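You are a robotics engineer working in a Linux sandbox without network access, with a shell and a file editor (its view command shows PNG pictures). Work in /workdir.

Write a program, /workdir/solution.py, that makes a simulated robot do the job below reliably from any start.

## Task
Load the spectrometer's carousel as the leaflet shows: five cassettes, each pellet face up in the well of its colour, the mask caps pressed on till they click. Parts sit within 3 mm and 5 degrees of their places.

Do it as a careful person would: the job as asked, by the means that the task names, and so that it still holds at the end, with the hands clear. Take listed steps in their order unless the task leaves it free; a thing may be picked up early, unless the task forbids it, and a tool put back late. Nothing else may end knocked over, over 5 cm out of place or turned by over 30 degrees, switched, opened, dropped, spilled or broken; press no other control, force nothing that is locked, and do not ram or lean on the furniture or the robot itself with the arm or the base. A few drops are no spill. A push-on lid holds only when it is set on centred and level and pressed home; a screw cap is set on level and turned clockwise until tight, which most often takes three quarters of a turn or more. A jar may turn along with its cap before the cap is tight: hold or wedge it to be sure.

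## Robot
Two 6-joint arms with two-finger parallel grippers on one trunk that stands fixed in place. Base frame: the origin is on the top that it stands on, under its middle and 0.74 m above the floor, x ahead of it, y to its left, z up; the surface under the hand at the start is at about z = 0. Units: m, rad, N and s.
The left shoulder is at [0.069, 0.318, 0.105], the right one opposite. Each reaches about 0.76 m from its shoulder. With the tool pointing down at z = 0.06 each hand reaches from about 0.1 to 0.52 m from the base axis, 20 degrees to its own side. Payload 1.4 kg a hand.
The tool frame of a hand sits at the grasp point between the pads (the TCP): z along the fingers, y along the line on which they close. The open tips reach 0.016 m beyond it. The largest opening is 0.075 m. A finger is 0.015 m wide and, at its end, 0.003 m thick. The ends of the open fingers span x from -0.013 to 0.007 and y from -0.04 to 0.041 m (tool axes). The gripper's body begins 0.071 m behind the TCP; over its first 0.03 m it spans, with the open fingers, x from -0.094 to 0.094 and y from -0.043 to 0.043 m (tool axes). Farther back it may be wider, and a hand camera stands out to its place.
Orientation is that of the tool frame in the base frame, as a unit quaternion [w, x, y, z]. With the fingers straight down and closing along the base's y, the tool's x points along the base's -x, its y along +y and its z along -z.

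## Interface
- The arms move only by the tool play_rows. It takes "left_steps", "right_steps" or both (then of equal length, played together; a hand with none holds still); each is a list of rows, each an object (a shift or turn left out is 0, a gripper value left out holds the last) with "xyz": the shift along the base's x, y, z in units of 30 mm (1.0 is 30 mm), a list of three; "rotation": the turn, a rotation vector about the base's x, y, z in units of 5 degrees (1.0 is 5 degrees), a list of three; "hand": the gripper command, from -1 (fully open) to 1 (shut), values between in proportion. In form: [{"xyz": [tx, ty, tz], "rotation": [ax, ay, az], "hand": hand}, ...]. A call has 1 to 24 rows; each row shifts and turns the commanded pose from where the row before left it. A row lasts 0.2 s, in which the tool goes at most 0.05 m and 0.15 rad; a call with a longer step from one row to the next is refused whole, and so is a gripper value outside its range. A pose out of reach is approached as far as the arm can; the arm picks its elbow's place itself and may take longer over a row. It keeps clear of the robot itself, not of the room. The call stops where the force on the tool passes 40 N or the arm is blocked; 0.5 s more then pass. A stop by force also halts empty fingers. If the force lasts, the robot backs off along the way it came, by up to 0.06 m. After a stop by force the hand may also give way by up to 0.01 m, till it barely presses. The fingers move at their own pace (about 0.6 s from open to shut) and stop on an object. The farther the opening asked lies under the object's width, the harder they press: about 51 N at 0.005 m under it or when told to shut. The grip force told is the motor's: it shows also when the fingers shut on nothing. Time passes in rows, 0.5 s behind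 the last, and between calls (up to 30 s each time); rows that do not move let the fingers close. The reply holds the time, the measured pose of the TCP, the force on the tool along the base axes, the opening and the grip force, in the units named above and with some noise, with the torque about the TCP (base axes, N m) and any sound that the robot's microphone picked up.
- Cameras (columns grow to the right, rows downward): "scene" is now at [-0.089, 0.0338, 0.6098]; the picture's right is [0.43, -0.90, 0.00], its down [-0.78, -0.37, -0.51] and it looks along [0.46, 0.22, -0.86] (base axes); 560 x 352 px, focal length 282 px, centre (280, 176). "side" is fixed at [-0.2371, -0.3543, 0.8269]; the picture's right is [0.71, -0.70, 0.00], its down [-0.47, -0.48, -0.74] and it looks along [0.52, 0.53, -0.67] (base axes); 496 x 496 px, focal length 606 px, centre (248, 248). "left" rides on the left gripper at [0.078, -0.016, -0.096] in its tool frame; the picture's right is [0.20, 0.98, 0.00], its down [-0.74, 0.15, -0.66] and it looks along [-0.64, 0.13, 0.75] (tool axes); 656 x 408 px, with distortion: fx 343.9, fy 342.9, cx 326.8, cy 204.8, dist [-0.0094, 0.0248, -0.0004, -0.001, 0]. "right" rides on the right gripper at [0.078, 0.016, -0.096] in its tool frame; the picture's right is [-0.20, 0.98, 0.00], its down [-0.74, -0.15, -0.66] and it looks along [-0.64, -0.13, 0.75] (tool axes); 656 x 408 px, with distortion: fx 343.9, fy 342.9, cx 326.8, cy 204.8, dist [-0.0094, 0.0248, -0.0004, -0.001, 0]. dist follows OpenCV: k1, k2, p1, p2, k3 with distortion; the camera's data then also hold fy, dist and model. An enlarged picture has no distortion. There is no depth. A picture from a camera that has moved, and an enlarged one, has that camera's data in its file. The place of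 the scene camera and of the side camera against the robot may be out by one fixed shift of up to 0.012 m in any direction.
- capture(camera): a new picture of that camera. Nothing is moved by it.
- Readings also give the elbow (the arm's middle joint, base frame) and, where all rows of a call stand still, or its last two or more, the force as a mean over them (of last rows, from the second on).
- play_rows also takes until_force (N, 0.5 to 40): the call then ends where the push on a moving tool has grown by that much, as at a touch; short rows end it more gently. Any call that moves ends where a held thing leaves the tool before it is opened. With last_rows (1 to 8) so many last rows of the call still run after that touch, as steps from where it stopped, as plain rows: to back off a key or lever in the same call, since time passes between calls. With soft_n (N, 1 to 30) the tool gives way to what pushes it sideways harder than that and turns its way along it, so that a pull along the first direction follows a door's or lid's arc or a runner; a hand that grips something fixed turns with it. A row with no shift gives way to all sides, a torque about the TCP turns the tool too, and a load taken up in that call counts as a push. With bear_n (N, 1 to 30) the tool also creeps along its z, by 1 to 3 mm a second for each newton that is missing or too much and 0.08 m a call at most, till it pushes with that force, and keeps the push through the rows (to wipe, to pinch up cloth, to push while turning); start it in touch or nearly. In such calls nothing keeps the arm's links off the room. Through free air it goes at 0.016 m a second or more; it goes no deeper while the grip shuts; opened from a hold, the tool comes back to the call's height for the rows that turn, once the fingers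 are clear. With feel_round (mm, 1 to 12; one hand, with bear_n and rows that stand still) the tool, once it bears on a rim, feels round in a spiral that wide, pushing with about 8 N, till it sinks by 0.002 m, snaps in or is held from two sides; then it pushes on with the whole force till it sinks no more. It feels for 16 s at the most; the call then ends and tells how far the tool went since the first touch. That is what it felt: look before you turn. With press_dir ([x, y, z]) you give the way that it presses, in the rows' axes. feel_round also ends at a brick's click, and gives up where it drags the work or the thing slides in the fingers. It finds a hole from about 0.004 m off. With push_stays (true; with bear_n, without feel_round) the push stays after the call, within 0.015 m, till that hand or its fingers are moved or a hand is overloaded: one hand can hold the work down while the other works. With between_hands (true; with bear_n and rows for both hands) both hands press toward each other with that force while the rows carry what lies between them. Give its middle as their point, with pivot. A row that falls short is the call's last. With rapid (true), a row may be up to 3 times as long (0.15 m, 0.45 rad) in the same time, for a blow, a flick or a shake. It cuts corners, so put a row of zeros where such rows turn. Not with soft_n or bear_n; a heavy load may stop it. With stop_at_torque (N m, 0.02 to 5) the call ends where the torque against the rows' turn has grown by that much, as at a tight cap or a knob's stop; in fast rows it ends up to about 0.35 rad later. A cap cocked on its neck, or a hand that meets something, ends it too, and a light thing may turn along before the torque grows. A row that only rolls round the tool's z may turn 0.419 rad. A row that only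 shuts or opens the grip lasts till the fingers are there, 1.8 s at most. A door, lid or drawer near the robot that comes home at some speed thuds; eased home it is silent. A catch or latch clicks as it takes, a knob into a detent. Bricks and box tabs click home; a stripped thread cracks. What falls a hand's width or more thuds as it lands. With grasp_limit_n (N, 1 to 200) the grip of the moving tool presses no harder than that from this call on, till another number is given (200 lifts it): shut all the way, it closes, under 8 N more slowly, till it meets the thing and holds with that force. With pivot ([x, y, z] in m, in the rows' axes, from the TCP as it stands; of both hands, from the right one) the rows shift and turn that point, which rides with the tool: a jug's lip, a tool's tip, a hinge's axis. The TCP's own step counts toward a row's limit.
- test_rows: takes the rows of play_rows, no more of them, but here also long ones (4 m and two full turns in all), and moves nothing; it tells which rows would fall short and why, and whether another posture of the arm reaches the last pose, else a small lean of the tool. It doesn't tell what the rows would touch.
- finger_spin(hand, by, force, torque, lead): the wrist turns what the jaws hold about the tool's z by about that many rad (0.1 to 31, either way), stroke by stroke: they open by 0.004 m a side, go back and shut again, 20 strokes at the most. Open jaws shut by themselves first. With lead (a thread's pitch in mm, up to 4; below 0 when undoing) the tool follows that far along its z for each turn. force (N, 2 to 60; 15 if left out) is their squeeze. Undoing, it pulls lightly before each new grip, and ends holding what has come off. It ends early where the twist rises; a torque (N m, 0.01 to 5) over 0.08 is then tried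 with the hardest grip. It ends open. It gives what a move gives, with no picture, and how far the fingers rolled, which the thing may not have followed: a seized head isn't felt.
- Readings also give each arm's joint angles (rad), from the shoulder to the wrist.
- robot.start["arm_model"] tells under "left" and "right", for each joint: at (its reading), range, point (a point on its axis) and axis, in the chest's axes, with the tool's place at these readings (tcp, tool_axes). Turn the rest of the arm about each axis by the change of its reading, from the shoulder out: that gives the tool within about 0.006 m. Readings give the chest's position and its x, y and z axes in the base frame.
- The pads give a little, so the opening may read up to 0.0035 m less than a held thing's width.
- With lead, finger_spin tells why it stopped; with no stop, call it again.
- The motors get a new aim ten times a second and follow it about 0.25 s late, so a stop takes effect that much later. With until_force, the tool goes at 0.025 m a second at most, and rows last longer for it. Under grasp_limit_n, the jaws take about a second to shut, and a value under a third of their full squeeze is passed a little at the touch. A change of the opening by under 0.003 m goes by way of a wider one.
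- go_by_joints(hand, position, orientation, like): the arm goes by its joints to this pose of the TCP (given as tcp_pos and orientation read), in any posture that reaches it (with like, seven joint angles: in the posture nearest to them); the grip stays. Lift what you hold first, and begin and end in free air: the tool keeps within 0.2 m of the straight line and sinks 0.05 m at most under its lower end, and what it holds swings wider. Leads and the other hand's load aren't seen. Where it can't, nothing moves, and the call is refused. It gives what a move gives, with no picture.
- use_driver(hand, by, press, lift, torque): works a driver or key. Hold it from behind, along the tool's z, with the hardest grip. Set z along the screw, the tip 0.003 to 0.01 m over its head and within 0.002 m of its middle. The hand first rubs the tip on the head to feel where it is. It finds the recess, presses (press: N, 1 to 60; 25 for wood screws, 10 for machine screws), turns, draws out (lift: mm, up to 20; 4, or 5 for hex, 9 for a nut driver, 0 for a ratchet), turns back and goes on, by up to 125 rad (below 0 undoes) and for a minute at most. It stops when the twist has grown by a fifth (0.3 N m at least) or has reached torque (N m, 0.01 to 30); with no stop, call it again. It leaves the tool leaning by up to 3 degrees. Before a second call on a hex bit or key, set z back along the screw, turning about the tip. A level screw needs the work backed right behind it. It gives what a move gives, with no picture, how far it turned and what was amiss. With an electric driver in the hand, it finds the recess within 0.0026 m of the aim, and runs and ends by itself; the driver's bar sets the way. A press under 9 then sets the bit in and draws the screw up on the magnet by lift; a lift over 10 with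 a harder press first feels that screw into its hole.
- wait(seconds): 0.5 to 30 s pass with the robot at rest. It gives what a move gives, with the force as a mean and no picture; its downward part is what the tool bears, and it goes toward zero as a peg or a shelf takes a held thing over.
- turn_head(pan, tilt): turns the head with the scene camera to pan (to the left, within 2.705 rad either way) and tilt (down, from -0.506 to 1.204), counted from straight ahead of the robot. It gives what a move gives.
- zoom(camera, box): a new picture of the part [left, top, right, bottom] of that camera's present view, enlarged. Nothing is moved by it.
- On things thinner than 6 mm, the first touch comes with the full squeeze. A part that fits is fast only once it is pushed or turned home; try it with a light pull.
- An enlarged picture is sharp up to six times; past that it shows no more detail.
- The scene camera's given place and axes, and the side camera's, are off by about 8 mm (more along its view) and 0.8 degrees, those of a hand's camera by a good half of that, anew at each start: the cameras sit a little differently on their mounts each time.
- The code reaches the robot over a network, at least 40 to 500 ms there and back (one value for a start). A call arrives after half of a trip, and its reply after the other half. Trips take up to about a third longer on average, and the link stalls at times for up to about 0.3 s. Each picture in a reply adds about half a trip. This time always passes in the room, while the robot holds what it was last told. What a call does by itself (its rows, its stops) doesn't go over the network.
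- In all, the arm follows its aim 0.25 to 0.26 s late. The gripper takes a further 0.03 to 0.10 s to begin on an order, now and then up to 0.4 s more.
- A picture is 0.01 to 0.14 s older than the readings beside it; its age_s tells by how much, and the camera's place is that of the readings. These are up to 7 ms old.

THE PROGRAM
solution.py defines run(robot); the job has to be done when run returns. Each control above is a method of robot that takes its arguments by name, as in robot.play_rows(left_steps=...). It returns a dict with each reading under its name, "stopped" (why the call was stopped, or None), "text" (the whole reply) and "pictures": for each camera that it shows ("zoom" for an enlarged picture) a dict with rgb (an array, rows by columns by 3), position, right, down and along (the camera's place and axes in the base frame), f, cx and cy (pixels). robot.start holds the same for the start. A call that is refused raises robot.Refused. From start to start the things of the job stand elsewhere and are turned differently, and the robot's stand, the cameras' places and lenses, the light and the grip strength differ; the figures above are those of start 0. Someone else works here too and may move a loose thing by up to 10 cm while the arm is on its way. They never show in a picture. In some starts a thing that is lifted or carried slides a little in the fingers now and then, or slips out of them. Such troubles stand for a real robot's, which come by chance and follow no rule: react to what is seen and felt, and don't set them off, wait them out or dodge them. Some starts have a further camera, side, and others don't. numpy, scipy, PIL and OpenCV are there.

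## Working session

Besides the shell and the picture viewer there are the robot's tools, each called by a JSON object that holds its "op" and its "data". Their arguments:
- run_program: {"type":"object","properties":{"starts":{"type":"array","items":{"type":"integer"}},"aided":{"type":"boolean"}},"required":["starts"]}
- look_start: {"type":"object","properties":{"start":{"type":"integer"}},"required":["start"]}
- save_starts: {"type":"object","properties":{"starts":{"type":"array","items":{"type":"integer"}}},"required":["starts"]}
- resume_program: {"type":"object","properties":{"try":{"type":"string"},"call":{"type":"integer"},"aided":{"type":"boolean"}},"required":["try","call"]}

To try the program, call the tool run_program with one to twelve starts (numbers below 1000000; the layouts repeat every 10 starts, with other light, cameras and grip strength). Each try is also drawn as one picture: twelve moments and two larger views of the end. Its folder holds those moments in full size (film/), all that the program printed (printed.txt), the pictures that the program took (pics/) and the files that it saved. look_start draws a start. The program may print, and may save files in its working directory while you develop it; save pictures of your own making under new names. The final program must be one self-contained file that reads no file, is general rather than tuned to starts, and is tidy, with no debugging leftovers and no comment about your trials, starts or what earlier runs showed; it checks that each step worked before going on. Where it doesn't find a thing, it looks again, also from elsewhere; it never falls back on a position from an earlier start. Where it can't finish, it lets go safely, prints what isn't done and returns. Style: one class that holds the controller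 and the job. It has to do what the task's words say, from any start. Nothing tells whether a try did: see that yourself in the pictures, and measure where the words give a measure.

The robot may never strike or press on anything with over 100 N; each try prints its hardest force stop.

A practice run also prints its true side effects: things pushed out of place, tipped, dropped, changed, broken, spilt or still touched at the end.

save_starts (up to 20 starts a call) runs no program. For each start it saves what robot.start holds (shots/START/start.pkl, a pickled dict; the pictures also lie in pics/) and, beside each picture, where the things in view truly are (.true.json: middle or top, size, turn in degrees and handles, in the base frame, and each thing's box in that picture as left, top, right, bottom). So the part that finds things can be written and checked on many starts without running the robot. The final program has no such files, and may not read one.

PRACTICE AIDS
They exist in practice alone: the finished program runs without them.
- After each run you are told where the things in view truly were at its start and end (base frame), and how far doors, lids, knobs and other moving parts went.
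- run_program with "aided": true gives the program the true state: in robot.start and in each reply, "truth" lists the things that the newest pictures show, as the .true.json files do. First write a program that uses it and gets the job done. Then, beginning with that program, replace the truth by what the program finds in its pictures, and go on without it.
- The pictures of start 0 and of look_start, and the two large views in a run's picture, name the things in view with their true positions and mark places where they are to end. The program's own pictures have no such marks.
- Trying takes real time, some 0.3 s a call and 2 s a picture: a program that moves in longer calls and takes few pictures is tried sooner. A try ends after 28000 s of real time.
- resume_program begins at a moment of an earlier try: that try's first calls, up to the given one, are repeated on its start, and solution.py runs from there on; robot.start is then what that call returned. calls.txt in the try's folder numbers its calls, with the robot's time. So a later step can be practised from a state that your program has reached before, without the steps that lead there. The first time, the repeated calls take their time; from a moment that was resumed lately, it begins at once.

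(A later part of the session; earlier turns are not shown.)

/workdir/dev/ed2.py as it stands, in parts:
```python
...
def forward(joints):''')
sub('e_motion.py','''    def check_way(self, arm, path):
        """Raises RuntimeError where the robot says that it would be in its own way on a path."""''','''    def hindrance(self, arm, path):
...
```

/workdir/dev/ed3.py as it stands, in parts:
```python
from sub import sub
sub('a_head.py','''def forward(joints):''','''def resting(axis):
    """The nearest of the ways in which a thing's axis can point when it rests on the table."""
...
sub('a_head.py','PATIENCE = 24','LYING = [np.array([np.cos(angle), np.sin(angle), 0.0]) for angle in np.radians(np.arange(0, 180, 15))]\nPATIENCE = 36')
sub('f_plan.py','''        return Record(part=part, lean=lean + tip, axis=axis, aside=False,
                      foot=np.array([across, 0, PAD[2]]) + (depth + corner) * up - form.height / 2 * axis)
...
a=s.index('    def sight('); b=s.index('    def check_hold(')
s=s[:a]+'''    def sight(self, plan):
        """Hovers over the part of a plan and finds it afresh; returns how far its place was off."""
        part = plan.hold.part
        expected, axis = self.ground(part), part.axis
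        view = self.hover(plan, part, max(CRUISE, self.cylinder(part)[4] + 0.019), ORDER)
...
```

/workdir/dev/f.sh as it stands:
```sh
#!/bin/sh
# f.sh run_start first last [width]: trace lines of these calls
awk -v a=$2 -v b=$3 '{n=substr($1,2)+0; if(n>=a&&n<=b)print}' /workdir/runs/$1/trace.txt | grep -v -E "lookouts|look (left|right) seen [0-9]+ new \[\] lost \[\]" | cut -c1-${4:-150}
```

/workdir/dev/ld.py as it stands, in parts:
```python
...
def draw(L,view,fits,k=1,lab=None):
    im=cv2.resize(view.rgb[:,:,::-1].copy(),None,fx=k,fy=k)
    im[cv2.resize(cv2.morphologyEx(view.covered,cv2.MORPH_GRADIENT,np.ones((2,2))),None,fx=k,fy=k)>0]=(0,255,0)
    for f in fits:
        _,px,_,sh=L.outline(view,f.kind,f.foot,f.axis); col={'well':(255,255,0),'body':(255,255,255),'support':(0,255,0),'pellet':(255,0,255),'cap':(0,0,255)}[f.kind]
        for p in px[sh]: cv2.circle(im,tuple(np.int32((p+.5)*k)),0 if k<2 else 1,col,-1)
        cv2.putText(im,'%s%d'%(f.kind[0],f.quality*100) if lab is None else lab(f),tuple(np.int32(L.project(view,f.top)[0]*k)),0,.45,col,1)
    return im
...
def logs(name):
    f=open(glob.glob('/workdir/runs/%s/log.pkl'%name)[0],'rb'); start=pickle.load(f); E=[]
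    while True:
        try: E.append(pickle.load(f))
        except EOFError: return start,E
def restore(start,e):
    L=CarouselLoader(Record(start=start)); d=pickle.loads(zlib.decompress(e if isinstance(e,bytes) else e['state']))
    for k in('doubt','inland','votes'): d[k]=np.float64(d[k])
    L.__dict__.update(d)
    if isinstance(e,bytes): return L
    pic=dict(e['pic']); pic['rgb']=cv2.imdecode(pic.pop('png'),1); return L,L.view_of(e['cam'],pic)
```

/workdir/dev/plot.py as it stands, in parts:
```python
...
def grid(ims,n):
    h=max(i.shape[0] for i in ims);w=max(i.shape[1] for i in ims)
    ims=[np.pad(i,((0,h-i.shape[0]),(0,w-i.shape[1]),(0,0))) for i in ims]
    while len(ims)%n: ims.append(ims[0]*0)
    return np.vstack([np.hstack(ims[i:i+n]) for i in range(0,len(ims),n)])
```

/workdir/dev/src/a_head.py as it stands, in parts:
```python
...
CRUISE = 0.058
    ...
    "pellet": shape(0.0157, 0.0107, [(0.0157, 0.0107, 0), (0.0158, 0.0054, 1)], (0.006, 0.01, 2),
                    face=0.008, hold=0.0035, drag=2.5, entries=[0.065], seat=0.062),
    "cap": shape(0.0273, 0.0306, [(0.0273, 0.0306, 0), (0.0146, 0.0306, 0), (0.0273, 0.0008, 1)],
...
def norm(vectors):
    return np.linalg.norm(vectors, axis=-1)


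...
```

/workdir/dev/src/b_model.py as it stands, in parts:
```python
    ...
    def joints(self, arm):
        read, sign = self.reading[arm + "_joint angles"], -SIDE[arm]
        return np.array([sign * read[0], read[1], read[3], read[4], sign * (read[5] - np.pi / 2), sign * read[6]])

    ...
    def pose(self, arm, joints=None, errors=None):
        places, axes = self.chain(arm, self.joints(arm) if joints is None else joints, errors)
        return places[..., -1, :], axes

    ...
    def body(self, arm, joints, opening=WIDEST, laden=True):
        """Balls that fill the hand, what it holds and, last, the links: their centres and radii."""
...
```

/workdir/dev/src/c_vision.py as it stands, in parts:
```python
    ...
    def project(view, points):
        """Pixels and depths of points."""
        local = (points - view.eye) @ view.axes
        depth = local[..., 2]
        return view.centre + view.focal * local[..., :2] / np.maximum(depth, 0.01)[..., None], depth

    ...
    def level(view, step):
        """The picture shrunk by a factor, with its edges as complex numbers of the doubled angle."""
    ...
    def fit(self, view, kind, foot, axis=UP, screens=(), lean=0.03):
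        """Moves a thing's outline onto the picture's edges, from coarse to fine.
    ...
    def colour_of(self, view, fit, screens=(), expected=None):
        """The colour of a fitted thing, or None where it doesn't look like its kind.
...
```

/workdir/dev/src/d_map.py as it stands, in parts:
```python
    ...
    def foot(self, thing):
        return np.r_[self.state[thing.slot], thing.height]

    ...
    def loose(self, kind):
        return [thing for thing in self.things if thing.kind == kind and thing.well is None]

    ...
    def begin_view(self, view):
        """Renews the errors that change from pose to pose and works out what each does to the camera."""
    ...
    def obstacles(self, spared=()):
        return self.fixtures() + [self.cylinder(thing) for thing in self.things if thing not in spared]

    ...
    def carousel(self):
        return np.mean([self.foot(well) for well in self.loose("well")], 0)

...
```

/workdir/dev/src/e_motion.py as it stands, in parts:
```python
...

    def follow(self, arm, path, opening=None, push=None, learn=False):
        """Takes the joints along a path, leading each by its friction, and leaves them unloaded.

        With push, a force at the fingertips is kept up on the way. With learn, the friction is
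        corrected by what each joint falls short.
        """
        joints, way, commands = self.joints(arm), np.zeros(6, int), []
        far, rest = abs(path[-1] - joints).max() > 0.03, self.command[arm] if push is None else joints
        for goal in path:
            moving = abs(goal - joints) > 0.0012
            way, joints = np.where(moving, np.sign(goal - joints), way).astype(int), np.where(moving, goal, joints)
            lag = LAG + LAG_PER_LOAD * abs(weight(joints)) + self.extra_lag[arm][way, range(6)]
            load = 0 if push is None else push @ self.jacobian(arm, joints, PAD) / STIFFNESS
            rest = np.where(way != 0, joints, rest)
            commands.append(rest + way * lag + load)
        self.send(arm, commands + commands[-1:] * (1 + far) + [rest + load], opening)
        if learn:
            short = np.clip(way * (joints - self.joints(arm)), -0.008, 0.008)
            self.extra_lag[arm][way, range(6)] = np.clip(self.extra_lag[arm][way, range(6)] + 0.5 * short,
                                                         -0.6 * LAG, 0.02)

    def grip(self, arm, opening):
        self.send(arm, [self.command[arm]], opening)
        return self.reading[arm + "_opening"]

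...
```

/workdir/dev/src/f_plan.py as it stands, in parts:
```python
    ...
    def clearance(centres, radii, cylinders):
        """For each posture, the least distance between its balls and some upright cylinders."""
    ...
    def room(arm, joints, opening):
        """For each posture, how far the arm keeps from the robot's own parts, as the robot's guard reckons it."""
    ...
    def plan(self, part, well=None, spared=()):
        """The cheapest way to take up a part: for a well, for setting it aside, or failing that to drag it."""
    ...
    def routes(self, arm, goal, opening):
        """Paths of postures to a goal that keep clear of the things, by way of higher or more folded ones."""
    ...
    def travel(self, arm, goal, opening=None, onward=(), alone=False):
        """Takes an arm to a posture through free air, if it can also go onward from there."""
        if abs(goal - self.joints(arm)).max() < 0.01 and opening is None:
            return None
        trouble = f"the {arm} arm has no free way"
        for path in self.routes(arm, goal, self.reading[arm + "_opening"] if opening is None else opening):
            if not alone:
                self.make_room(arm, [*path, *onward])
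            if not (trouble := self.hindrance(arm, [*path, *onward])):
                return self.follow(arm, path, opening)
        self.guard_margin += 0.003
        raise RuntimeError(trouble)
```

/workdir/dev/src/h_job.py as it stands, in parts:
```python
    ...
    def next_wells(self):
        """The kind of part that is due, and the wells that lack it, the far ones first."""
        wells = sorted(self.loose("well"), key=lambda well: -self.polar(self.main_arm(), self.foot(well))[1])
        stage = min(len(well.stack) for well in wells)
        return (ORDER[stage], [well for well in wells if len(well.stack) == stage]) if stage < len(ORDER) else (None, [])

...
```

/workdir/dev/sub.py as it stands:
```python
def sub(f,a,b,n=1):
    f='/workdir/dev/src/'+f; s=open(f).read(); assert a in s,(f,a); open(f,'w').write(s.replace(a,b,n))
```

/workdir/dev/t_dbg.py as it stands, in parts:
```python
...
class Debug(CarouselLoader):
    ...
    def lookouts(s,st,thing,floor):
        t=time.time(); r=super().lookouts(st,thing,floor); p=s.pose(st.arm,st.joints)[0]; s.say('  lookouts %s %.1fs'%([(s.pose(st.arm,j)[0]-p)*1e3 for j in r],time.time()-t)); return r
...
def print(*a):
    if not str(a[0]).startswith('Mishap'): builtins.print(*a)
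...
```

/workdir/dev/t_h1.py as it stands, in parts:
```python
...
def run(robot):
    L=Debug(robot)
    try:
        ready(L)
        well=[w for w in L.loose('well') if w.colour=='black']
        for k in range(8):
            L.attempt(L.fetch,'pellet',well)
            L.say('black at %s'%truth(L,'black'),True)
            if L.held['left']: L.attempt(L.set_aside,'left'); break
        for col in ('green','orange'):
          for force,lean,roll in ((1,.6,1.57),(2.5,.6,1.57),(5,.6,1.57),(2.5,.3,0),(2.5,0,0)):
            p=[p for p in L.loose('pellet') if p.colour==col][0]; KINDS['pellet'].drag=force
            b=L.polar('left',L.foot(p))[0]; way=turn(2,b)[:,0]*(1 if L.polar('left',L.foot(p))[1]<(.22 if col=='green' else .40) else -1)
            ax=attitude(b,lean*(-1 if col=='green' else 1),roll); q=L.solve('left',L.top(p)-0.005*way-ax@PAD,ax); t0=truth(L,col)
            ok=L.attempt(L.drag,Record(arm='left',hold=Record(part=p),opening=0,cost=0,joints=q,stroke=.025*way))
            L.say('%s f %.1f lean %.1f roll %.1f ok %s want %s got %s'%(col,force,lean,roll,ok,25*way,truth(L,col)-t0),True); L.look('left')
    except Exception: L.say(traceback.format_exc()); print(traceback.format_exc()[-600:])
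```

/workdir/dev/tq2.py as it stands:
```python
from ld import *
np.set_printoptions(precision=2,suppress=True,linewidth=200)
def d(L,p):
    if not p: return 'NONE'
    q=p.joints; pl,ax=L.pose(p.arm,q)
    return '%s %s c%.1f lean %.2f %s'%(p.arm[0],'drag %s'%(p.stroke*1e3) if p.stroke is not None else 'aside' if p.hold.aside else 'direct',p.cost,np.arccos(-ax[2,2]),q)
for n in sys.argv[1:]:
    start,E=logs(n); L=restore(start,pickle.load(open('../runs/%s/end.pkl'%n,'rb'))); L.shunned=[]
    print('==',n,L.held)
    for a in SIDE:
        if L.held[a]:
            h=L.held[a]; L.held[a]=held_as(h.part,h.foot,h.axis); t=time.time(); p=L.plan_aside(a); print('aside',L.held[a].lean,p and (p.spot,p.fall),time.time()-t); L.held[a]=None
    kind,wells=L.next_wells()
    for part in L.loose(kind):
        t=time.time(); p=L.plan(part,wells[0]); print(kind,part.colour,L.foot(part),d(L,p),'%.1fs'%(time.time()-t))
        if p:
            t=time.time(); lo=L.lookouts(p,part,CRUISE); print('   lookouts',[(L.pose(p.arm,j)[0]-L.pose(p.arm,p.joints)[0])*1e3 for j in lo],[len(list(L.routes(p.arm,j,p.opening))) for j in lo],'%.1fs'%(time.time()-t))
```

{"op": "run_program", "data": {"starts": [16], "aided": true}}

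```text
start 16: the program ran to its end; ended at 438 s after 237 calls; force stops 0; side effects: none; picture: runs/024_start16/film.png
truly, at the start (base frame, m): cassette body middle [0.273, 0.176, 0.016], turned -175.0 degrees; pellet support middle [0.442, 0.566, 0.02], turned -66.0 degrees; red ore pellet middle [0.074, 0.163, 0.006], turned 74.0 degrees; cassette body middle [0.28, 0.402, 0.016], turned 62.0 degrees; pellet support middle [0.575, 0.374, 0.02], turned 90.0 degrees; white ore pellet middle [0.242, -0.14, 0.006], turned -152.0 degrees; cassette body middle [0.442, 0.401, 0.016], turned -156.0 degrees; pellet support middle [0.674, 0.576, 0.02], turned 82.0 degrees; orange ore pellet middle [0.434, 0.145, 0.006], turned -119.0 degrees; cassette body middle [0.634, 0.678, 0.016], turned -78.0 degrees; pellet support middle [0.675, 0.379, 0.02], turned -158.0 degrees; black ore pellet middle [0.117, 0.352, 0.006], turned 141.0 degrees; cassette body middle [0.499, 0.228, 0.016], turned -15.0 degrees; pellet support middle [0.629, 0.491, 0.02], turned 38.0 degrees; green ore pellet middle [0.166, 0.136, 0.006], turned -70.0 degrees; mask cap middle [-0.035, -0.105, 0.015], turned 86.0 degrees
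truly, at the end (base frame, m): cassette body middle [0.273, 0.176, 0.016], turned -175.0 degrees; pellet support middle [0.442, 0.566, 0.02], turned -66.0 degrees; red ore pellet middle [0.074, 0.163, 0.006], turned 74.0 degrees; cassette body middle [0.28, 0.402, 0.016], turned 62.0 degrees; pellet support middle [0.575, 0.374, 0.02], turned 90.0 degrees; white ore pellet middle [0.242, -0.14, 0.006], turned -152.0 degrees; cassette body middle [0.442, 0.401, 0.016], turned -156.0 degrees; pellet support middle [0.674, 0.576, 0.02], turned 82.0 degrees; orange ore pellet middle [0.424, 0.147, 0.006], turned -116.0 degrees; cassette body middle [0.634, 0.678, 0.016], turned -78.0 degrees; pellet support middle [0.675, 0.379, 0.02], turned -158.0 degrees; black ore pellet middle [0.117, 0.352, 0.006], turned 141.0 degrees; cassette body middle [0.499, 0.228, 0.016], turned -15.0 degrees; pellet support middle [0.629, 0.491, 0.02], turned 38.0 degrees; green ore pellet middle [0.17, 0.131, 0.006], turned -70.0 degrees; mask cap middle [-0.035, -0.105, 0.015], turned 86.0 degrees
[113 v35] black at [117. 352.   6.]
[119 v35] black at [117. 352.   6.]
[125 v35] black at [117. 352.   6.]
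[131 v35] black at [117. 352.   6.]
[137 v35] black at [117. 352.   6.]
[142 v35] black at [117. 352.   6.]
[152 v36]    !! stopped in row 9 (left hand): the arm was blocked (forearm on something outside); the commanded pose is now the measured one | []
[155 v36] black at [117. 352.   6.]
[164 v37] black at [117. 352.   6.]
[168 v38] green f 1.0 lean 0.6 roll 1.6 ok False want [ 14.5 -20.4   0. ] got [0. 0. 0.]
[172 v40] green f 2.5 lean 0.6 roll 1.6 ok False want [ 14.5 -20.4   0. ] got [0. 0. 0.]
[176 v42] green f 5.0 lean 0.6 roll 1.6 ok False want [ 14.5 -20.4   0. ] got [0. 0. 0.]
[184 v44] green f 2.5 lean 0.3 roll 0.0 ok True want [ 14.5 -20.4   0. ] got [ 3. -3.  0.]
[192 v46] green f 2.5 lean 0.0 roll 0.0 ok True want [ 14.6 -20.3   0. ] got [ 1. -2.  0.]
[200 v48] orange f 1.0 lean 0.6 roll 1.6 ok True want [-23.2   9.3  -0. ] got [-3.  0.  0.]
[208 v50] orange f 2.5 lean 0.6 roll 1.6 ok True want [-23.2   9.4  -0. ] got [-11.   4.   0.]
[216 v52] orange f 5.0 lean 0.6 roll 1.6 ok True want [23.2 -9.4  0. ] got [ 26. -11.   0.]
[224 v54] orange f 2.5 lean 0.3 roll 0.0 ok True want [-23.1   9.4  -0. ] got [-9.  4.  0.]
[236 v56] orange f 2.5 lean 0.0 roll 0.0 ok True want [-23.1   9.5  -0. ] got [-13.   5.   0.]
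```

```bash
cd /workdir/dev; ./f.sh 024_start16 100 176 330; python3 tv.py 024_start16 36 37 39 -k pellet
```

```text
[100 v32]   look scene seen 1 new  lost [] missing []
[102 v33]   look scene seen 4 new  lost [] missing []
[104 v34]   look scene seen 1 new  lost [] missing []
[106 v35]   look scene seen 0 new  lost [] missing []
[107 v35] PICK left black pellet[128.7 356.9] cost 11.8 lean 0.60 open 38 q [ 50.  12. 134.  72.   4.  -7.] ASIDE
[113 v35] RECOVER RuntimeError: left hand would fall short: row 16 (row 16: the arm would meet the robot's body; short by 0.033 m and 0.0 rad; no clear posture reaches the last pose from here)
[113 v35] black at [117. 352.   6.]
[113 v35] DRAG left black pellet[128.7 356.9] cost 23.4 lean 0.60 open 0 q [ 19.  -0. 139.  74. -18. -63.] stroke [21.5 33.8 -0. ] truth[117. 352.   6.] tilt 0
[119 v35] RECOVER RuntimeError: left hand would fall short: row 17, 18 (row 17: the arm would meet the robot's body; short by 0.006 m and 0.0 rad; no clear posture reaches the last pose from here; it does with the tool
[119 v35] black at [117. 352.   6.]
[119 v35] DRAG left black pellet[128.7 356.9] cost 23.8 lean 0.60 open 0 q [ 19.   1. 139.  78.   6.  81.] stroke [21.5 33.8 -0. ] truth[117. 352.   6.] tilt 0
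[125 v35] RECOVER RuntimeError: left hand would fall short: row 17, 18 (row 17: the arm would meet the robot's body; short by 0.007 m and 0.0 rad; no clear posture reaches the last pose from here)
[125 v35] black at [117. 352.   6.]
[125 v35] DRAG left black pellet[128.7 356.9] cost 24.4 lean 0.60 open 0 q [ 44.   1. 138.  77.  -8. -78.] stroke [21.5 33.8 -0. ] truth[117. 352.   6.] tilt 0
[131 v35] RECOVER RuntimeError: left hand would fall short: row 24 (row 24: the arm would meet the robot's body; short by 0.037 m and 0.262 rad; no clear posture reaches the last pose from here)
[131 v35] black at [117. 352.   6.]
[131 v35] DRAG left black pellet[128.7 356.9] cost 25.3 lean 0.90 open 0 q [ 23.  20. 131.  82. -17. -76.] stroke [21.5 33.8 -0. ] truth[117. 352.   6.] tilt 0
[137 v35] RECOVER RuntimeError: left hand would fall short: row 22 (row 22: the arm would meet the robot's body; short by 0.051 m and 0.541 rad; no clear posture reaches the last pose from here; it does with the tool t
[137 v35] black at [117. 352.   6.]
[137 v35] DRAG left black pellet[128.7 356.9] cost 26.1 lean 0.90 open 0 q [ 11.  20. 131.  84.   4.  87.] stroke [ 8.6 39.1 -0. ] truth[117. 352.   6.] tilt 0
[142 v35] RECOVER RuntimeError: left hand would fall short: row 21 (row 21: the arm would meet the robot's body; short by 0.006 m and 0.052 rad; no clear posture reaches the last pose from here; it does with the tool t
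[142 v35] black at [117. 352.   6.]
[142 v35] DRAG left black pellet[128.7 356.9] cost 27.1 lean 1.05 open 0 q [-19.  21. 138.  78. -32. -69.] stroke [21.5 33.8 -0. ] truth[117. 352.   6.] tilt 0
[145 v36]   sight [-0.4  0.2  0. ] q 0.96 truth[117. 352.   6.] tilt 0
[151 v36]   settle [ 9.7 -2.9 -3.4] -> [ 3.4 -1.9 13. ] in 5
[152 v36]    !! stopped in row 9 (left hand): the arm was blocked (forearm on something outside); the commanded pose is now the measured one | []
[154 v36] RECOVER RuntimeError: the left arm stopped: stopped in row 9 (left hand): the arm was blocked (forearm on something outside); the commanded pose is now the measured one
[155 v36] black at [117. 352.   6.]
[155 v36] DRAG left black pellet[141.2 377.3] cost 24.6 lean 0.45 open 0 q [ 44.  -4. 138.  72.  14.  58.] stroke [ 5.4 39.6 -0. ] truth[117. 352.   6.] tilt 0
[159 v37]   sight [-12.  -20.1   0. ] q 0.96 truth[117. 352.   6.] tilt 0
[163 v37] RECOVER RuntimeError: the left arm stopped: it fell short
[164 v37] black at [117. 352.   6.]
[164 v37] DRAG left green pellet[176.2 140. ] cost 0.0 lean 0.60 open 0 q [-62.  24. 110.  84.   5.  84.] stroke [ 14.5 -20.4   0. ] truth[166. 136.   6.] tilt 0
[168 v38]   sight [-0.5 -0.6  0. ] q 0.91 truth[166. 136.   6.] tilt 0
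[168 v38] RECOVER RuntimeError: a pellet needs another stroke
[168 v38] green f 1.0 lean 0.6 roll 1.6 ok False want [ 14.5 -20.4   0. ] got [0. 0. 0.]
[169 v39] DRAG left green pellet[175.6 138.9] cost 0.0 lean 0.60 open 0 q [-62.  24. 110.  84.   5.  84.] stroke [ 14.5 -20.4   0. ] truth[166. 136.   6.] tilt 0
[172 v40]   sight [-0.2 -0.2  0. ] q 0.91 truth[166. 136.   6.] tilt 0
[172 v40] RECOVER RuntimeError: a pellet needs another stroke
[172 v40] green f 2.5 lean 0.6 roll 1.6 ok False want [ 14.5 -20.4   0. ] got [0. 0. 0.]
[173 v41] DRAG left green pellet[175.2 138.5] cost 0.0 lean 0.60 open 0 q [-62.  24. 110.  84.   5.  84.] stroke [ 14.5 -20.4   0. ] truth[166. 136.   6.] tilt 0
[176 v42]   sight [-0.1 -0.1  0. ] q 0.95 truth[166. 136.   6.] tilt 0
[176 v42] RECOVER RuntimeError: a pellet needs another stroke
[176 v42] green f 5.0 lean 0.6 roll 1.6 ok False want [ 14.5 -20.4   0. ] got [0. 0. 0.]
37 pellet orange [446.4 148.2   0. ] shown 1.00 share 0.11 None
```

View /tmp/a.png

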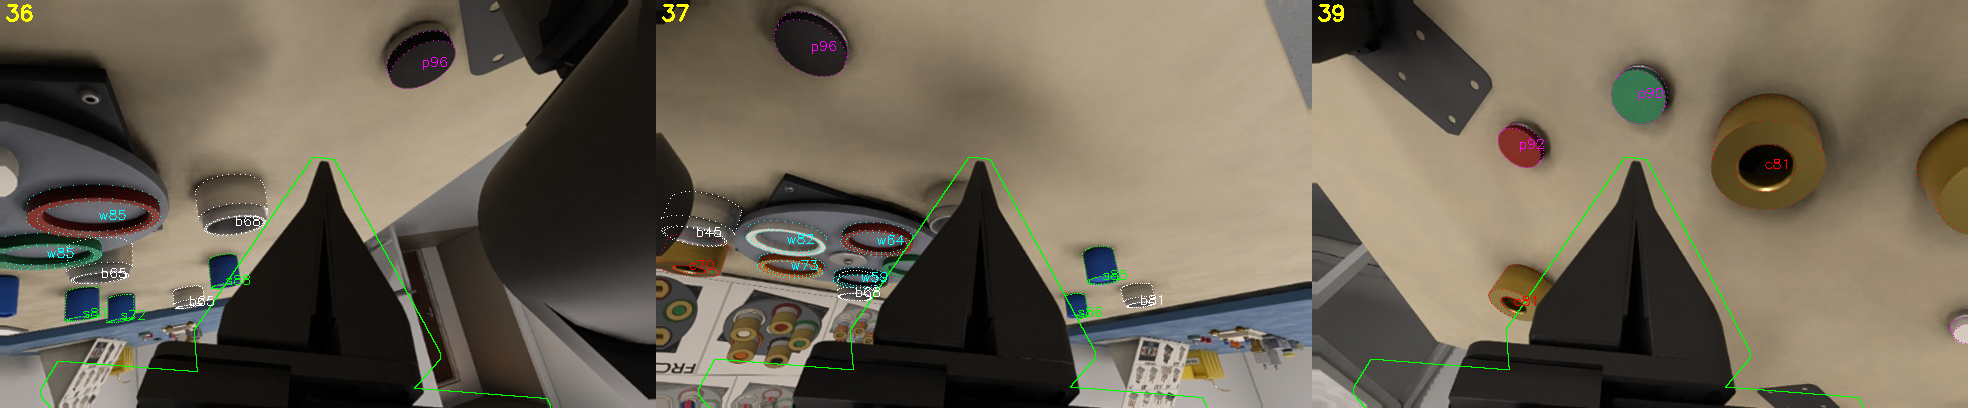

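```bash
cd /workdir/dev; ls ../runs/024_start16/pics | grep -E "^(14[5-9]|15[0-3])" | head -20; ls ../runs/024_start16/pics | wc -l; sed -n 143,156p ../runs/024_start16/calls.txt | cut -c1-200; ls ../runs/024_start16/film
```

```text
122
143 247.2 s test_rows
144 250.8 s play_rows
145 251.1 s capture
146 256.6 s play_rows
147 258.4 s play_rows
148 259.8 s play_rows
149 261.2 s play_rows
150 262.6 s play_rows
151 264.2 s play_rows
152 266.5 s play_rows
153 267.3 s go_by_joints
154 268.4 s wait
155 270.9 s play_rows
156 280.6 s test_rows
00_0s.png
01_26s.png
02_45s.png
03_75s.png
04_98s.png
05_119s.png
06_154s.png
07_185s.png
08_251s.png
09_312s.png
10_368s.png
11_438s.png
```

```bash
cd /workdir/dev; ls ../runs/024_start16/pics | sed -n '70,80p' | tr '\n' ' '; cat > x2.py <<'E'
from ld import *
np.set_printoptions(precision=1,suppress=True,linewidth=200)
start,E=logs('024_start16'); L,v=restore(start,E[35])
q=np.radians([[-19,21,138,78,-32,-69]]); C,R=L.body('left',q,0); C=C[0]
for c,r in list(zip(C,R))[116:]: print(c*1e3,r*1e3,'%.0f'%(L.clearance(c[None,None],np.array([r]),L.obstacles())[0]*1e3))
print(L.room('left',q,0)); print([(t.kind,L.foot(t)*1e3) for t in L.things if norm(L.foot(t)-(.25,.3,0))<.15]); print(L.carousel())
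E
python3 x2.py
```

```text
121_zoom.png 124_zoom.json 124_zoom.png 126_zoom.json 126_zoom.png 128_zoom.json 128_zoom.png 131_zoom.json 131_zoom.png 174_left.json 174_left.png [243.7 316.6  32.2] 18.0 5
[235.9 328.3  56.4] 18.0 20
[228.  340.   80.7] 18.0 38
[209.2 294.5  31.8] 18.0 16
[201.4 306.1  56. ] 18.0 29
[193.6 317.8  80.3] 18.0 47
[174.7 272.3  31.4] 18.0 47
[166.9 283.9  55.6] 18.0 43
[159.1 295.6  79.8] 18.0 34
[218.6 279.1  74.6] 34.0 16
[232.5 257.2  89.7] 34.0 23
[246.4 235.3 104.7] 34.0 36
[186.2 248.   79.2] 14.0 50
[161.  231.8  78.9] 14.0 56
[135.7 215.5  78.6] 14.0 51
[110.8 197.4  57.3] 19.0 25
[244.7 238.  102.9] 40.0 28
[255.9 234.1 111.7] 40.0 37
[267.1 230.1 120.5] 40.0 45
[278.3 226.2 129.3] 40.0 54
[289.6 222.2 138. ] 40.0 63
[300.8 218.3 146.8] 40.0 72
[273.2 227.9 188. ] 40.0 113
[245.6 237.6 229.1] 40.0 154
[218.  247.2 270.2] 50.0 185
[190.4 256.9 311.3] 62.0 111
[162.9 266.6 352.4] 62.0 152
[145.6 272.7 302.9] 52.0 113
[128.4 278.8 253.4] 40.0 75
[111.1 284.9 203.8] 40.0 26
[ 93.9 291.  154.3] 40.0 -24
[0.]
[('body', array([284.4, 179.7,   0. ])), ('well', array([312.9, 243.9,  22. ])), ('well', array([325.9, 325.4,  22. ])), ('body', array([291.4, 405.6,   0. ])), ('pellet', array([128.7, 356.9,  -0. ]))]
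[0.4 0.3 0. ]
```

View /workdir/runs/024_start16/film/08_251s.png

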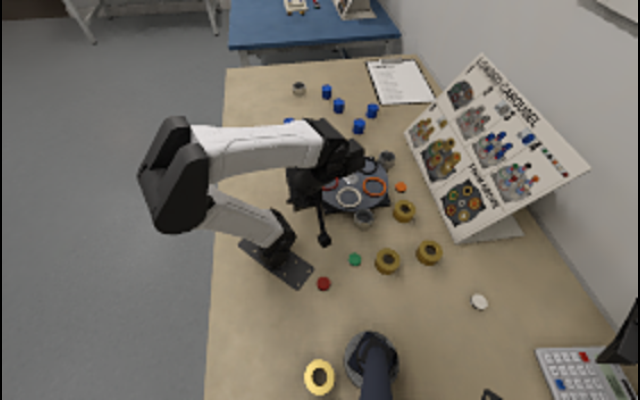

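```bash
cd /workdir/dev; export OMP_NUM_THREADS=1 OPENBLAS_NUM_THREADS=1; cat > x1.py <<'E'
from ld import *
exec(open('tq2.py').read().split('for n in')[0])
np.set_printoptions(precision=0,suppress=True,linewidth=200)
n='024_start16'; start,E=logs(n); L,v=restore(start,E[34]); L.shunned=[]; L.guard_margin=.003
kind,wells=L.next_wells(); part=[p for p in L.loose('pellet') if p.colour=='black'][0]
p=L.plan(part,wells[0]); print(d(L,p)); print(np.degrees(L.joints('left')))
lo=L.lookouts(p,part,CRUISE); print([(np.degrees(j),(L.pose(p.arm,j)[0]-L.pose(p.arm,p.joints)[0])*1e3) for j in lo])
for path in L.routes('left',lo[0],0): print(len(path),L.room('left',path,0)[-10:]*1e3,L.room('left',path,.075)[-10:]*1e3,L.room('left',p.joints[None],.075)*1e3)
print(L.reading['left_opening'])
E
python3 x1.py
```

```text
l drag [21. 34. -0.] c23.4 lean 0.60 [ 0. -0.  2.  1. -0. -1.]
[  5. -35. 119.  81.  -0.  -1.]
[(array([ 19., -41., 139.,  74., -18., -63.]), array([35., 13., 60.])), (array([ 23., -29., 135.,  66., -17., -58.]), array([74., 38., 60.])), (array([ 13., -31., 127.,  80., -19., -69.]), array([ 70.,   8., 100.]))]
17 [47. 44. 41. 38. 35. 33. 32. 31. 24. 17.] [38. 32. 27. 22. 17. 12.  8.  5.  1. -5.] [-9.]
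17 [44. 42. 40. 38. 37. 36. 35. 33. 24. 17.] [33. 29. 25. 22. 18. 15. 12.  7.  2. -5.] [-9.]
16 [43. 40. 38. 35. 34. 32. 31. 30. 24. 17.] [33. 28. 23. 19. 15. 11.  8.  5.  2. -5.] [-9.]
17 [74. 77. 76. 76. 76. 76. 76. 49. 28. 17.] [56. 55. 55. 55. 55. 55. 55. 28.  6. -5.] [-9.]
18 [70. 76. 81. 82. 83. 85. 79. 50. 28. 17.] [67. 65. 64. 63. 63. 62. 57. 28.  6. -5.] [-9.]
17 [60. 66. 72. 74. 76. 77. 76. 49. 28. 17.] [58. 57. 56. 56. 55. 55. 55. 28.  6. -5.] [-9.]
0.0752
```

```bash
cd /workdir/dev; python3 - <<'E'
from sub import sub
sub('f_plan.py','''        if abs(goal - self.joints(arm)).max() < 0.01 and opening is None:
            return None
        trouble = f"the {arm} arm has no free way"
        for path in self.routes(arm, goal, self.reading[arm + "_opening"] if opening is None else opening):''','''        if opening is not None and abs(opening - self.reading[arm + "_opening"]) > 0.002:
            self.grip(arm, opening)
        if abs(goal - self.joints(arm)).max() < 0.01:
            return None
        trouble = f"the {arm} arm has no free way"
        for path in self.routes(arm, goal, self.reading[arm + "_opening"]):''')
sub('f_plan.py','return self.follow(arm, path, opening)','return self.follow(arm, path)')
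sub('e_motion.py','def follow(self, arm, path, opening=None, push=None, learn=False):','def follow(self, arm, path, push=None, learn=False):')
sub('e_motion.py','+ [rest + load], opening)','+ [rest + load])')
sub('a_head.py','hold=0.0035, drag=2.5','hold=0.0035, drag=6.0')
sub('../t_h1.py',"for col in ('green','orange'):","for col in ('green',):")
sub('../t_h1.py',"((1,.6,1.57),(2.5,.6,1.57),(5,.6,1.57),(2.5,.3,0),(2.5,0,0))","((6,.3,1.57),(6,.3,0),(9,.3,0))")
sub('../t_h1.py',"print(traceback.format_exc()[-600:])","print(traceback.format_exc()[-600:])\n    pickle.dump(L.robot.calls,open('calls.pkl','wb'))")
E
./build.sh t_dbg.py t_h1.py
```

```text
1840 ../solution.py
```

{"op": "run_program", "data": {"starts": [16,26,36], "aided": true}}

```text
start 16: the program ran to its end; ended at 311 s after 148 calls; force stops 0; side effects: none; picture: runs/025_start16/film.png
truly, at the start (base frame, m): cassette body middle [0.273, 0.176, 0.016], turned -175.0 degrees; pellet support middle [0.442, 0.566, 0.02], turned -66.0 degrees; red ore pellet middle [0.074, 0.163, 0.006], turned 74.0 degrees; cassette body middle [0.28, 0.402, 0.016], turned 62.0 degrees; pellet support middle [0.575, 0.374, 0.02], turned 90.0 degrees; white ore pellet middle [0.242, -0.14, 0.006], turned -152.0 degrees; cassette body middle [0.442, 0.401, 0.016], turned -156.0 degrees; pellet support middle [0.674, 0.576, 0.02], turned 82.0 degrees; orange ore pellet middle [0.434, 0.145, 0.006], turned -119.0 degrees; cassette body middle [0.634, 0.678, 0.016], turned -78.0 degrees; pellet support middle [0.675, 0.379, 0.02], turned -158.0 degrees; black ore pellet middle [0.117, 0.352, 0.006], turned 141.0 degrees; cassette body middle [0.499, 0.228, 0.016], turned -15.0 degrees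; pellet support middle [0.629, 0.491, 0.02], turned 38.0 degrees; green ore pellet middle [0.166, 0.136, 0.006], turned -70.0 degrees; mask cap middle [-0.035, -0.105, 0.015], turned 86.0 degrees
truly, at the end (base frame, m): cassette body middle [0.273, 0.176, 0.016], turned -175.0 degrees; pellet support middle [0.442, 0.566, 0.02], turned -66.0 degrees; red ore pellet middle [0.074, 0.163, 0.006], turned 74.0 degrees; cassette body middle [0.28, 0.402, 0.016], turned 62.0 degrees; pellet support middle [0.575, 0.374, 0.02], turned 90.0 degrees; white ore pellet middle [0.242, -0.14, 0.006], turned -152.0 degrees; cassette body middle [0.442, 0.401, 0.016], turned -156.0 degrees; pellet support middle [0.674, 0.576, 0.02], turned 82.0 degrees; orange ore pellet middle [0.434, 0.145, 0.006], turned -119.0 degrees; cassette body middle [0.634, 0.678, 0.016], turned -78.0 degrees; pellet support middle [0.675, 0.379, 0.02], turned -158.0 degrees; black ore pellet middle [0.232, 0.489, 0.006], turned -162.0 degrees; cassette body middle [0.499, 0.228, 0.016], turned -15.0 degrees; pellet support middle [0.629, 0.491, 0.02], turned 38.0 degrees; green ore pellet middle [0.176, 0.122, 0.006], turned -72.0 degrees; mask cap middle [-0.035, -0.105, 0.015], turned 86.0 degrees
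[79 v23] black at [117. 352.   6.]
[91 v24] black at [117. 352.   6.]
[99 v25] black at [117. 352.   6.]
[107 v26] black at [138. 380.   6.]
[116 v27] black at [137. 380.  64.]
[133 v30] green f 6.0 lean 0.3 roll 1.6 ok True want [ 14.6 -20.3   0. ] got [  7. -10.   0.]
[140 v32] green f 6.0 lean 0.3 roll 0.0 ok True want [ 14.6 -20.3   0. ] got [ 4. -4.  0.]
[147 v34] green f 9.0 lean 0.3 roll 0.0 ok True want [ 14.6 -20.3   0. ] got [-1.  0.  0.]

start 26: the program ran to its end; ended at 259 s after 119 calls; force stops 0; side effects: none; picture: runs/025_start26/film.png
truly, at the start (base frame, m): cassette body middle [0.273, 0.176, 0.016], turned -175.0 degrees; pellet support middle [0.442, 0.566, 0.02], turned -66.0 degrees; red ore pellet middle [0.074, 0.163, 0.006], turned 74.0 degrees; cassette body middle [0.28, 0.402, 0.016], turned 62.0 degrees; pellet support middle [0.575, 0.374, 0.02], turned 90.0 degrees; white ore pellet middle [0.242, -0.14, 0.006], turned -152.0 degrees; cassette body middle [0.442, 0.401, 0.016], turned -156.0 degrees; pellet support middle [0.674, 0.576, 0.02], turned 82.0 degrees; orange ore pellet middle [0.434, 0.145, 0.006], turned -119.0 degrees; cassette body middle [0.634, 0.678, 0.016], turned -78.0 degrees; pellet support middle [0.675, 0.379, 0.02], turned -158.0 degrees; black ore pellet middle [0.117, 0.352, 0.006], turned 141.0 degrees; cassette body middle [0.499, 0.228, 0.016], turned -15.0 degrees; pellet support middle [0.629, 0.491, 0.02], turned 38.0 degrees; green ore pellet middle [0.166, 0.136, 0.006], turned -70.0 degrees; mask cap middle [-0.035, -0.105, 0.015], turned 86.0 degrees
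truly, at the end (base frame, m): cassette body middle [0.273, 0.176, 0.016], turned -175.0 degrees; pellet support middle [0.442, 0.566, 0.02], turned -66.0 degrees; red ore pellet middle [0.074, 0.163, 0.006], turned 74.0 degrees; cassette body middle [0.28, 0.402, 0.016], turned 62.0 degrees; pellet support middle [0.575, 0.374, 0.02], turned 90.0 degrees; white ore pellet middle [0.242, -0.14, 0.006], turned -152.0 degrees; cassette body middle [0.442, 0.401, 0.016], turned -156.0 degrees; pellet support middle [0.674, 0.576, 0.02], turned 82.0 degrees; orange ore pellet middle [0.434, 0.145, 0.006], turned -119.0 degrees; cassette body middle [0.634, 0.678, 0.016], turned -78.0 degrees; pellet support middle [0.675, 0.379, 0.02], turned -158.0 degrees; black ore pellet middle [0.229, 0.498, 0.006], turned -160.0 degrees; cassette body middle [0.499, 0.228, 0.016], turned -15.0 degrees; pellet support middle [0.629, 0.491, 0.02], turned 38.0 degrees; green ore pellet middle [0.174, 0.126, 0.006], turned -72.0 degrees; mask cap middle [-0.035, -0.105, 0.015], turned 86.0 degrees
[53 v17] black at [117. 352.   6.]
[60 v18] black at [117. 352.   6.]
[64 v19] black at [117. 352.   6.]
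[68 v20] black at [117. 352.   6.]
[78 v21] black at [138. 382.   6.]
[87 v22] black at [141. 384.  63.]
[104 v25] green f 6.0 lean 0.3 roll 1.6 ok True want [ 14.7 -20.2   0. ] got [  8. -11.   0.]
[111 v27] green f 6.0 lean 0.3 roll 0.0 ok True want [ 14.6 -20.3   0. ] got [0. 0. 0.]
[118 v29] green f 9.0 lean 0.3 roll 0.0 ok True want [ 14.6 -20.3   0. ] got [0. 1. 0.]

start 36: the program ran to its end; ended at 324 s after 152 calls; force stops 0; side effects: none; picture: runs/025_start36/film.png
truly, at the start (base frame, m): cassette body middle [0.273, 0.176, 0.016], turned -175.0 degrees; pellet support middle [0.442, 0.566, 0.02], turned -66.0 degrees; red ore pellet middle [0.074, 0.163, 0.006], turned 74.0 degrees; cassette body middle [0.28, 0.402, 0.016], turned 62.0 degrees; pellet support middle [0.575, 0.374, 0.02], turned 90.0 degrees; white ore pellet middle [0.242, -0.14, 0.006], turned -152.0 degrees; cassette body middle [0.442, 0.401, 0.016], turned -156.0 degrees; pellet support middle [0.674, 0.576, 0.02], turned 82.0 degrees; orange ore pellet middle [0.434, 0.145, 0.006], turned -119.0 degrees; cassette body middle [0.634, 0.678, 0.016], turned -78.0 degrees; pellet support middle [0.675, 0.379, 0.02], turned -158.0 degrees; black ore pellet middle [0.117, 0.352, 0.006], turned 141.0 degrees; cassette body middle [0.499, 0.228, 0.016], turned -15.0 degrees; pellet support middle [0.629, 0.491, 0.02], turned 38.0 degrees; green ore pellet middle [0.166, 0.136, 0.006], turned -70.0 degrees; mask cap middle [-0.035, -0.105, 0.015], turned 86.0 degrees
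truly, at the end (base frame, m): cassette body middle [0.273, 0.176, 0.016], turned -175.0 degrees; pellet support middle [0.442, 0.566, 0.02], turned -66.0 degrees; red ore pellet middle [0.074, 0.163, 0.006], turned 74.0 degrees; cassette body middle [0.28, 0.402, 0.016], turned 62.0 degrees; pellet support middle [0.575, 0.374, 0.02], turned 90.0 degrees; white ore pellet middle [0.242, -0.14, 0.006], turned -152.0 degrees; cassette body middle [0.442, 0.401, 0.016], turned -156.0 degrees; pellet support middle [0.674, 0.576, 0.02], turned 82.0 degrees; orange ore pellet middle [0.434, 0.145, 0.006], turned -119.0 degrees; cassette body middle [0.634, 0.678, 0.016], turned -78.0 degrees; pellet support middle [0.675, 0.379, 0.02], turned -158.0 degrees; black ore pellet middle [0.226, 0.498, 0.006], turned -138.0 degrees; cassette body middle [0.499, 0.228, 0.016], turned -15.0 degrees; pellet support middle [0.629, 0.491, 0.02], turned 38.0 degrees; green ore pellet middle [0.173, 0.125, 0.006], turned -72.0 degrees; mask cap middle [-0.035, -0.105, 0.015], turned 86.0 degrees
[89 v25] black at [117. 352.   6.]
[95 v26] black at [117. 352.   6.]
[101 v27] black at [117. 352.   6.]
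[109 v28] black at [144. 384.   6.]
[120 v29] black at [143. 384.  62.]
[137 v32] green f 6.0 lean 0.3 roll 1.6 ok True want [ 14.5 -20.3   0. ] got [  7. -11.   0.]
[144 v34] green f 6.0 lean 0.3 roll 0.0 ok True want [ 14.4 -20.4   0. ] got [0. 0. 0.]
[151 v36] green f 9.0 lean 0.3 roll 0.0 ok True want [ 14.4 -20.4   0. ] got [0. 0. 0.]
```

```bash
cd /workdir/dev; ./f.sh 025_start16 70 120 230; ./f.sh 025_start26 46 80 230; cat calls.py; python3 calls.py 025_start26 105 112 left
```

```text
[72 v22] PICK left black pellet[127. 355.] cost 12.4 lean 0.60 open 38 q [ 50.  11. 134.  72.   4.  -7.] ASIDE
[78 v23]   sight [ 0.2 -1.   0. ] q 0.45 truth[117. 352.   6.] tilt 0
[78 v23] RECOVER RuntimeError: a pellet needs another grasp
[79 v23] black at [117. 352.   6.]
[79 v23] PICK left black pellet[127.2 354. ] cost 17.5 lean 0.60 open 38 q [ 49.  11. 134.  72.   4.  -7.] ASIDE
[84 v24]   sight [-0.2 -0.1  0. ] q 0.43 truth[117. 352.   6.] tilt 0
[90 v24] RECOVER RuntimeError: the left arm stopped: it fell short
[91 v24] black at [117. 352.   6.]
[91 v24] PICK left black pellet[127.  353.9] cost 22.4 lean 0.60 open 38 q [ 49.  11. 134.  72.   4.  -7.] ASIDE
[94 v25]   sight [-0.   0.1  0. ] q 0.47 truth[117. 352.   6.] tilt 0
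[98 v25] RECOVER RuntimeError: the left arm stopped: it fell short
[99 v25] black at [117. 352.   6.]
[99 v25] DRAG left black pellet[127. 354.] cost 23.3 lean 0.60 open 0 q [ 19.  -1. 139.  75. -18. -62.] stroke [21.5 33.7 -0. ] truth[117. 352.   6.] tilt 0
[103 v26]   sight [0.1 0.6 0. ] q 0.95 truth[117. 352.   6.] tilt 0
[105 v26]   settle [ 7.5  1.1 -1.5] -> [ 1.   0.3 -0. ] in 1
[107 v26]   dragged truth[138. 380.   6.] tilt 0
[107 v26] black at [138. 380.   6.]
[107 v26] PICK left black pellet[140.  374.8] cost 7.5 lean 0.30 open 45 q [ 15. -10. 143.  65.  -9.  32.] ASIDE
[112 v27]   sight [5.4 7.7 0. ] q 0.90 truth[138. 380.   6.] tilt 0
[113 v27]   settle [ 0.4  0.  -0.7] -> [ 0.4  0.  -0.7] in 0
[114 v27]   settle [ 1.3  0.2 -0.6] -> [ 1.3  0.2 -0.6] in 0
[116 v27]   held w 30.4 foot err [ 0.9  0.  -0.1]
[116 v27] black at [137. 380.  64.]
[116 v27] ASIDE
[116 v27]   spot [240. 490.   0.] axis [0. 0. 1.] fall 0.00 lean 0.30 0.7s
[48 v16]   look left seen 7 new ['black pellet[122.2 347.9]'] lost [] missing []
[48 v16] PICK left black pellet[122.2 347.9] cost 12.6 lean 0.60 open 38 q [ 50.  11. 134.  72.   4.  -8.] ASIDE
[52 v17]   sight [ 0.1 -0.7  0. ] q 0.93 truth[117. 352.   6.] tilt 0
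[52 v17] RECOVER RuntimeError: a pellet needs another grasp
[53 v17] black at [117. 352.   6.]
[53 v17] PICK left black pellet[122.4 347.2] cost 17.6 lean 0.60 open 38 q [ 49.  11. 135.  72.   4.  -8.] ASIDE
[56 v18]   sight [-0.2 -0.1  0. ] q 0.53 truth[117. 352.   6.] tilt 0
[59 v18] RECOVER RuntimeError: the left arm stopped: it fell short
[60 v18] black at [117. 352.   6.]
[60 v18] PICK left black pellet[122.2 347. ] cost 22.6 lean 0.60 open 38 q [ 50.  11. 134.  72.   4.  -8.] ASIDE
[63 v19] RECOVER RuntimeError: a pellet isn't where it was
[64 v19] black at [117. 352.   6.]
[64 v19] EXPLORE ['pellet']
[68 v20]   look left seen 12 new ['black pellet[121.3 348.5]'] lost [] missing []
[68 v20] black at [117. 352.   6.]
[68 v20] DRAG left black pellet[121.3 348.5] cost 23.4 lean 0.60 open 0 q [ 21.  -1. 139.  75. -18. -63.] stroke [20.4 34.4 -0. ] truth[117. 352.   6.] tilt 0
[73 v21]   sight [ 0.9 -1.9  0. ] q 0.98 truth[117. 352.   6.] tilt 0
[76 v21]   settle [10.5  1.5 -0.6] -> [-0.9  0.  -0. ] in 2
[78 v21]   dragged truth[138. 382.   6.] tilt 0
[78 v21] black at [138. 382.   6.]
[78 v21] PICK left black pellet[134.4 367.2] cost 8.3 lean 0.30 open 45 q [ 15.  -9. 144.  64.  -9.  31.] ASIDE
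"""calls.py run a b arm: joint readings and true tcp for play_rows calls"""
from ld import *
start,E=logs(sys.argv[1]); a,b=map(int,sys.argv[2:4]); arm=sys.argv[4]
e=[e for e in E if e['call']<=b][-1]; L,v=restore(start,e); L.observe(v)
C=pickle.load(open('/workdir/runs/%s/calls.pkl'%sys.argv[1],'rb'))
for n,tag,rows,r,*more in C:
    if a<=n<=b:
        L.reading=r; q=L.joints(arm); p,ax=L.pose(arm)
        print(n,tag,rows,'q',q*1e3,'tcp',p*1e3,'F',np.array(r[arm+'_ft_force']),'w %.1f'%(r[arm+'_opening']*1e3),r['stopped'] or '')
print(L.extra_lag[arm]*1e3)
107 drag 21 q [-930.   248.  1847.  1412.    13.8   12. ] tcp [177.5 122.4  74.9] F [-0.4  0.7 -1.8] w 0.0 
109 drag 13 q [-932.   297.  1944.  1255.    15.8    2. ] tcp [178.2 120.2  35.7] F [-0.1  0.3  0.2] w 0.0 
110 drag 14 q [-935.   400.  1857.  1295.    17.8    2. ] tcp [184.6 109.9  29.4] F [-3.   3.3  4.4] w 0.0 
111 drag 9 q [-932.   340.  1740.  1475.    13.8    3. ] tcp [185.2 110.5  77.3] F [ 0.3  0.  -0.1] w 0.0 
[[ 0.   0.   0.   0.   0.   0. ]
 [ 0.  -1.7  0.  -3.9  0.   0. ]
 [ 0.   0.   0.   0.1 -0.6  0. ]]
```

```bash
cd /workdir/dev; cat > x3.py <<'E'
from ld import *
ims=[]
for n,k in(('025_start16',23),('025_start26',19),('025_start26',18)):
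    start,E=logs(n); L,v=restore(start,E[k-1]); p=[t for t in L.things if t.kind=='pellet' and t.colour=='black'][0]; L.begin_view(v)
    f=L.fit(v,'pellet',L.foot(p)); print(f.quality,f.shown,L.colour_of(v,f,(),'black'),L.level(v,1).faint); c=np.int32(L.project(v,f.top)[0])*5
    for im in(cv2.resize(v.rgb[:,:,::-1],None,fx=5,fy=5),draw(L,v,[f],5)): ims.append(im[max(0,c[1]-220):max(0,c[1]-220)+440,c[0]-220:c[0]+220])
cv2.imwrite('/tmp/a.png',grid(ims[::2]+ims[1::2],3))
E
python3 x3.py
```

```text
0.4528301886792453 0.9298245614035088 black 0.7831008
0.41509433962264153 0.9298245614035088 black 0.7806733
0.5283018867924528 0.9298245614035088 black 0.75990117
```

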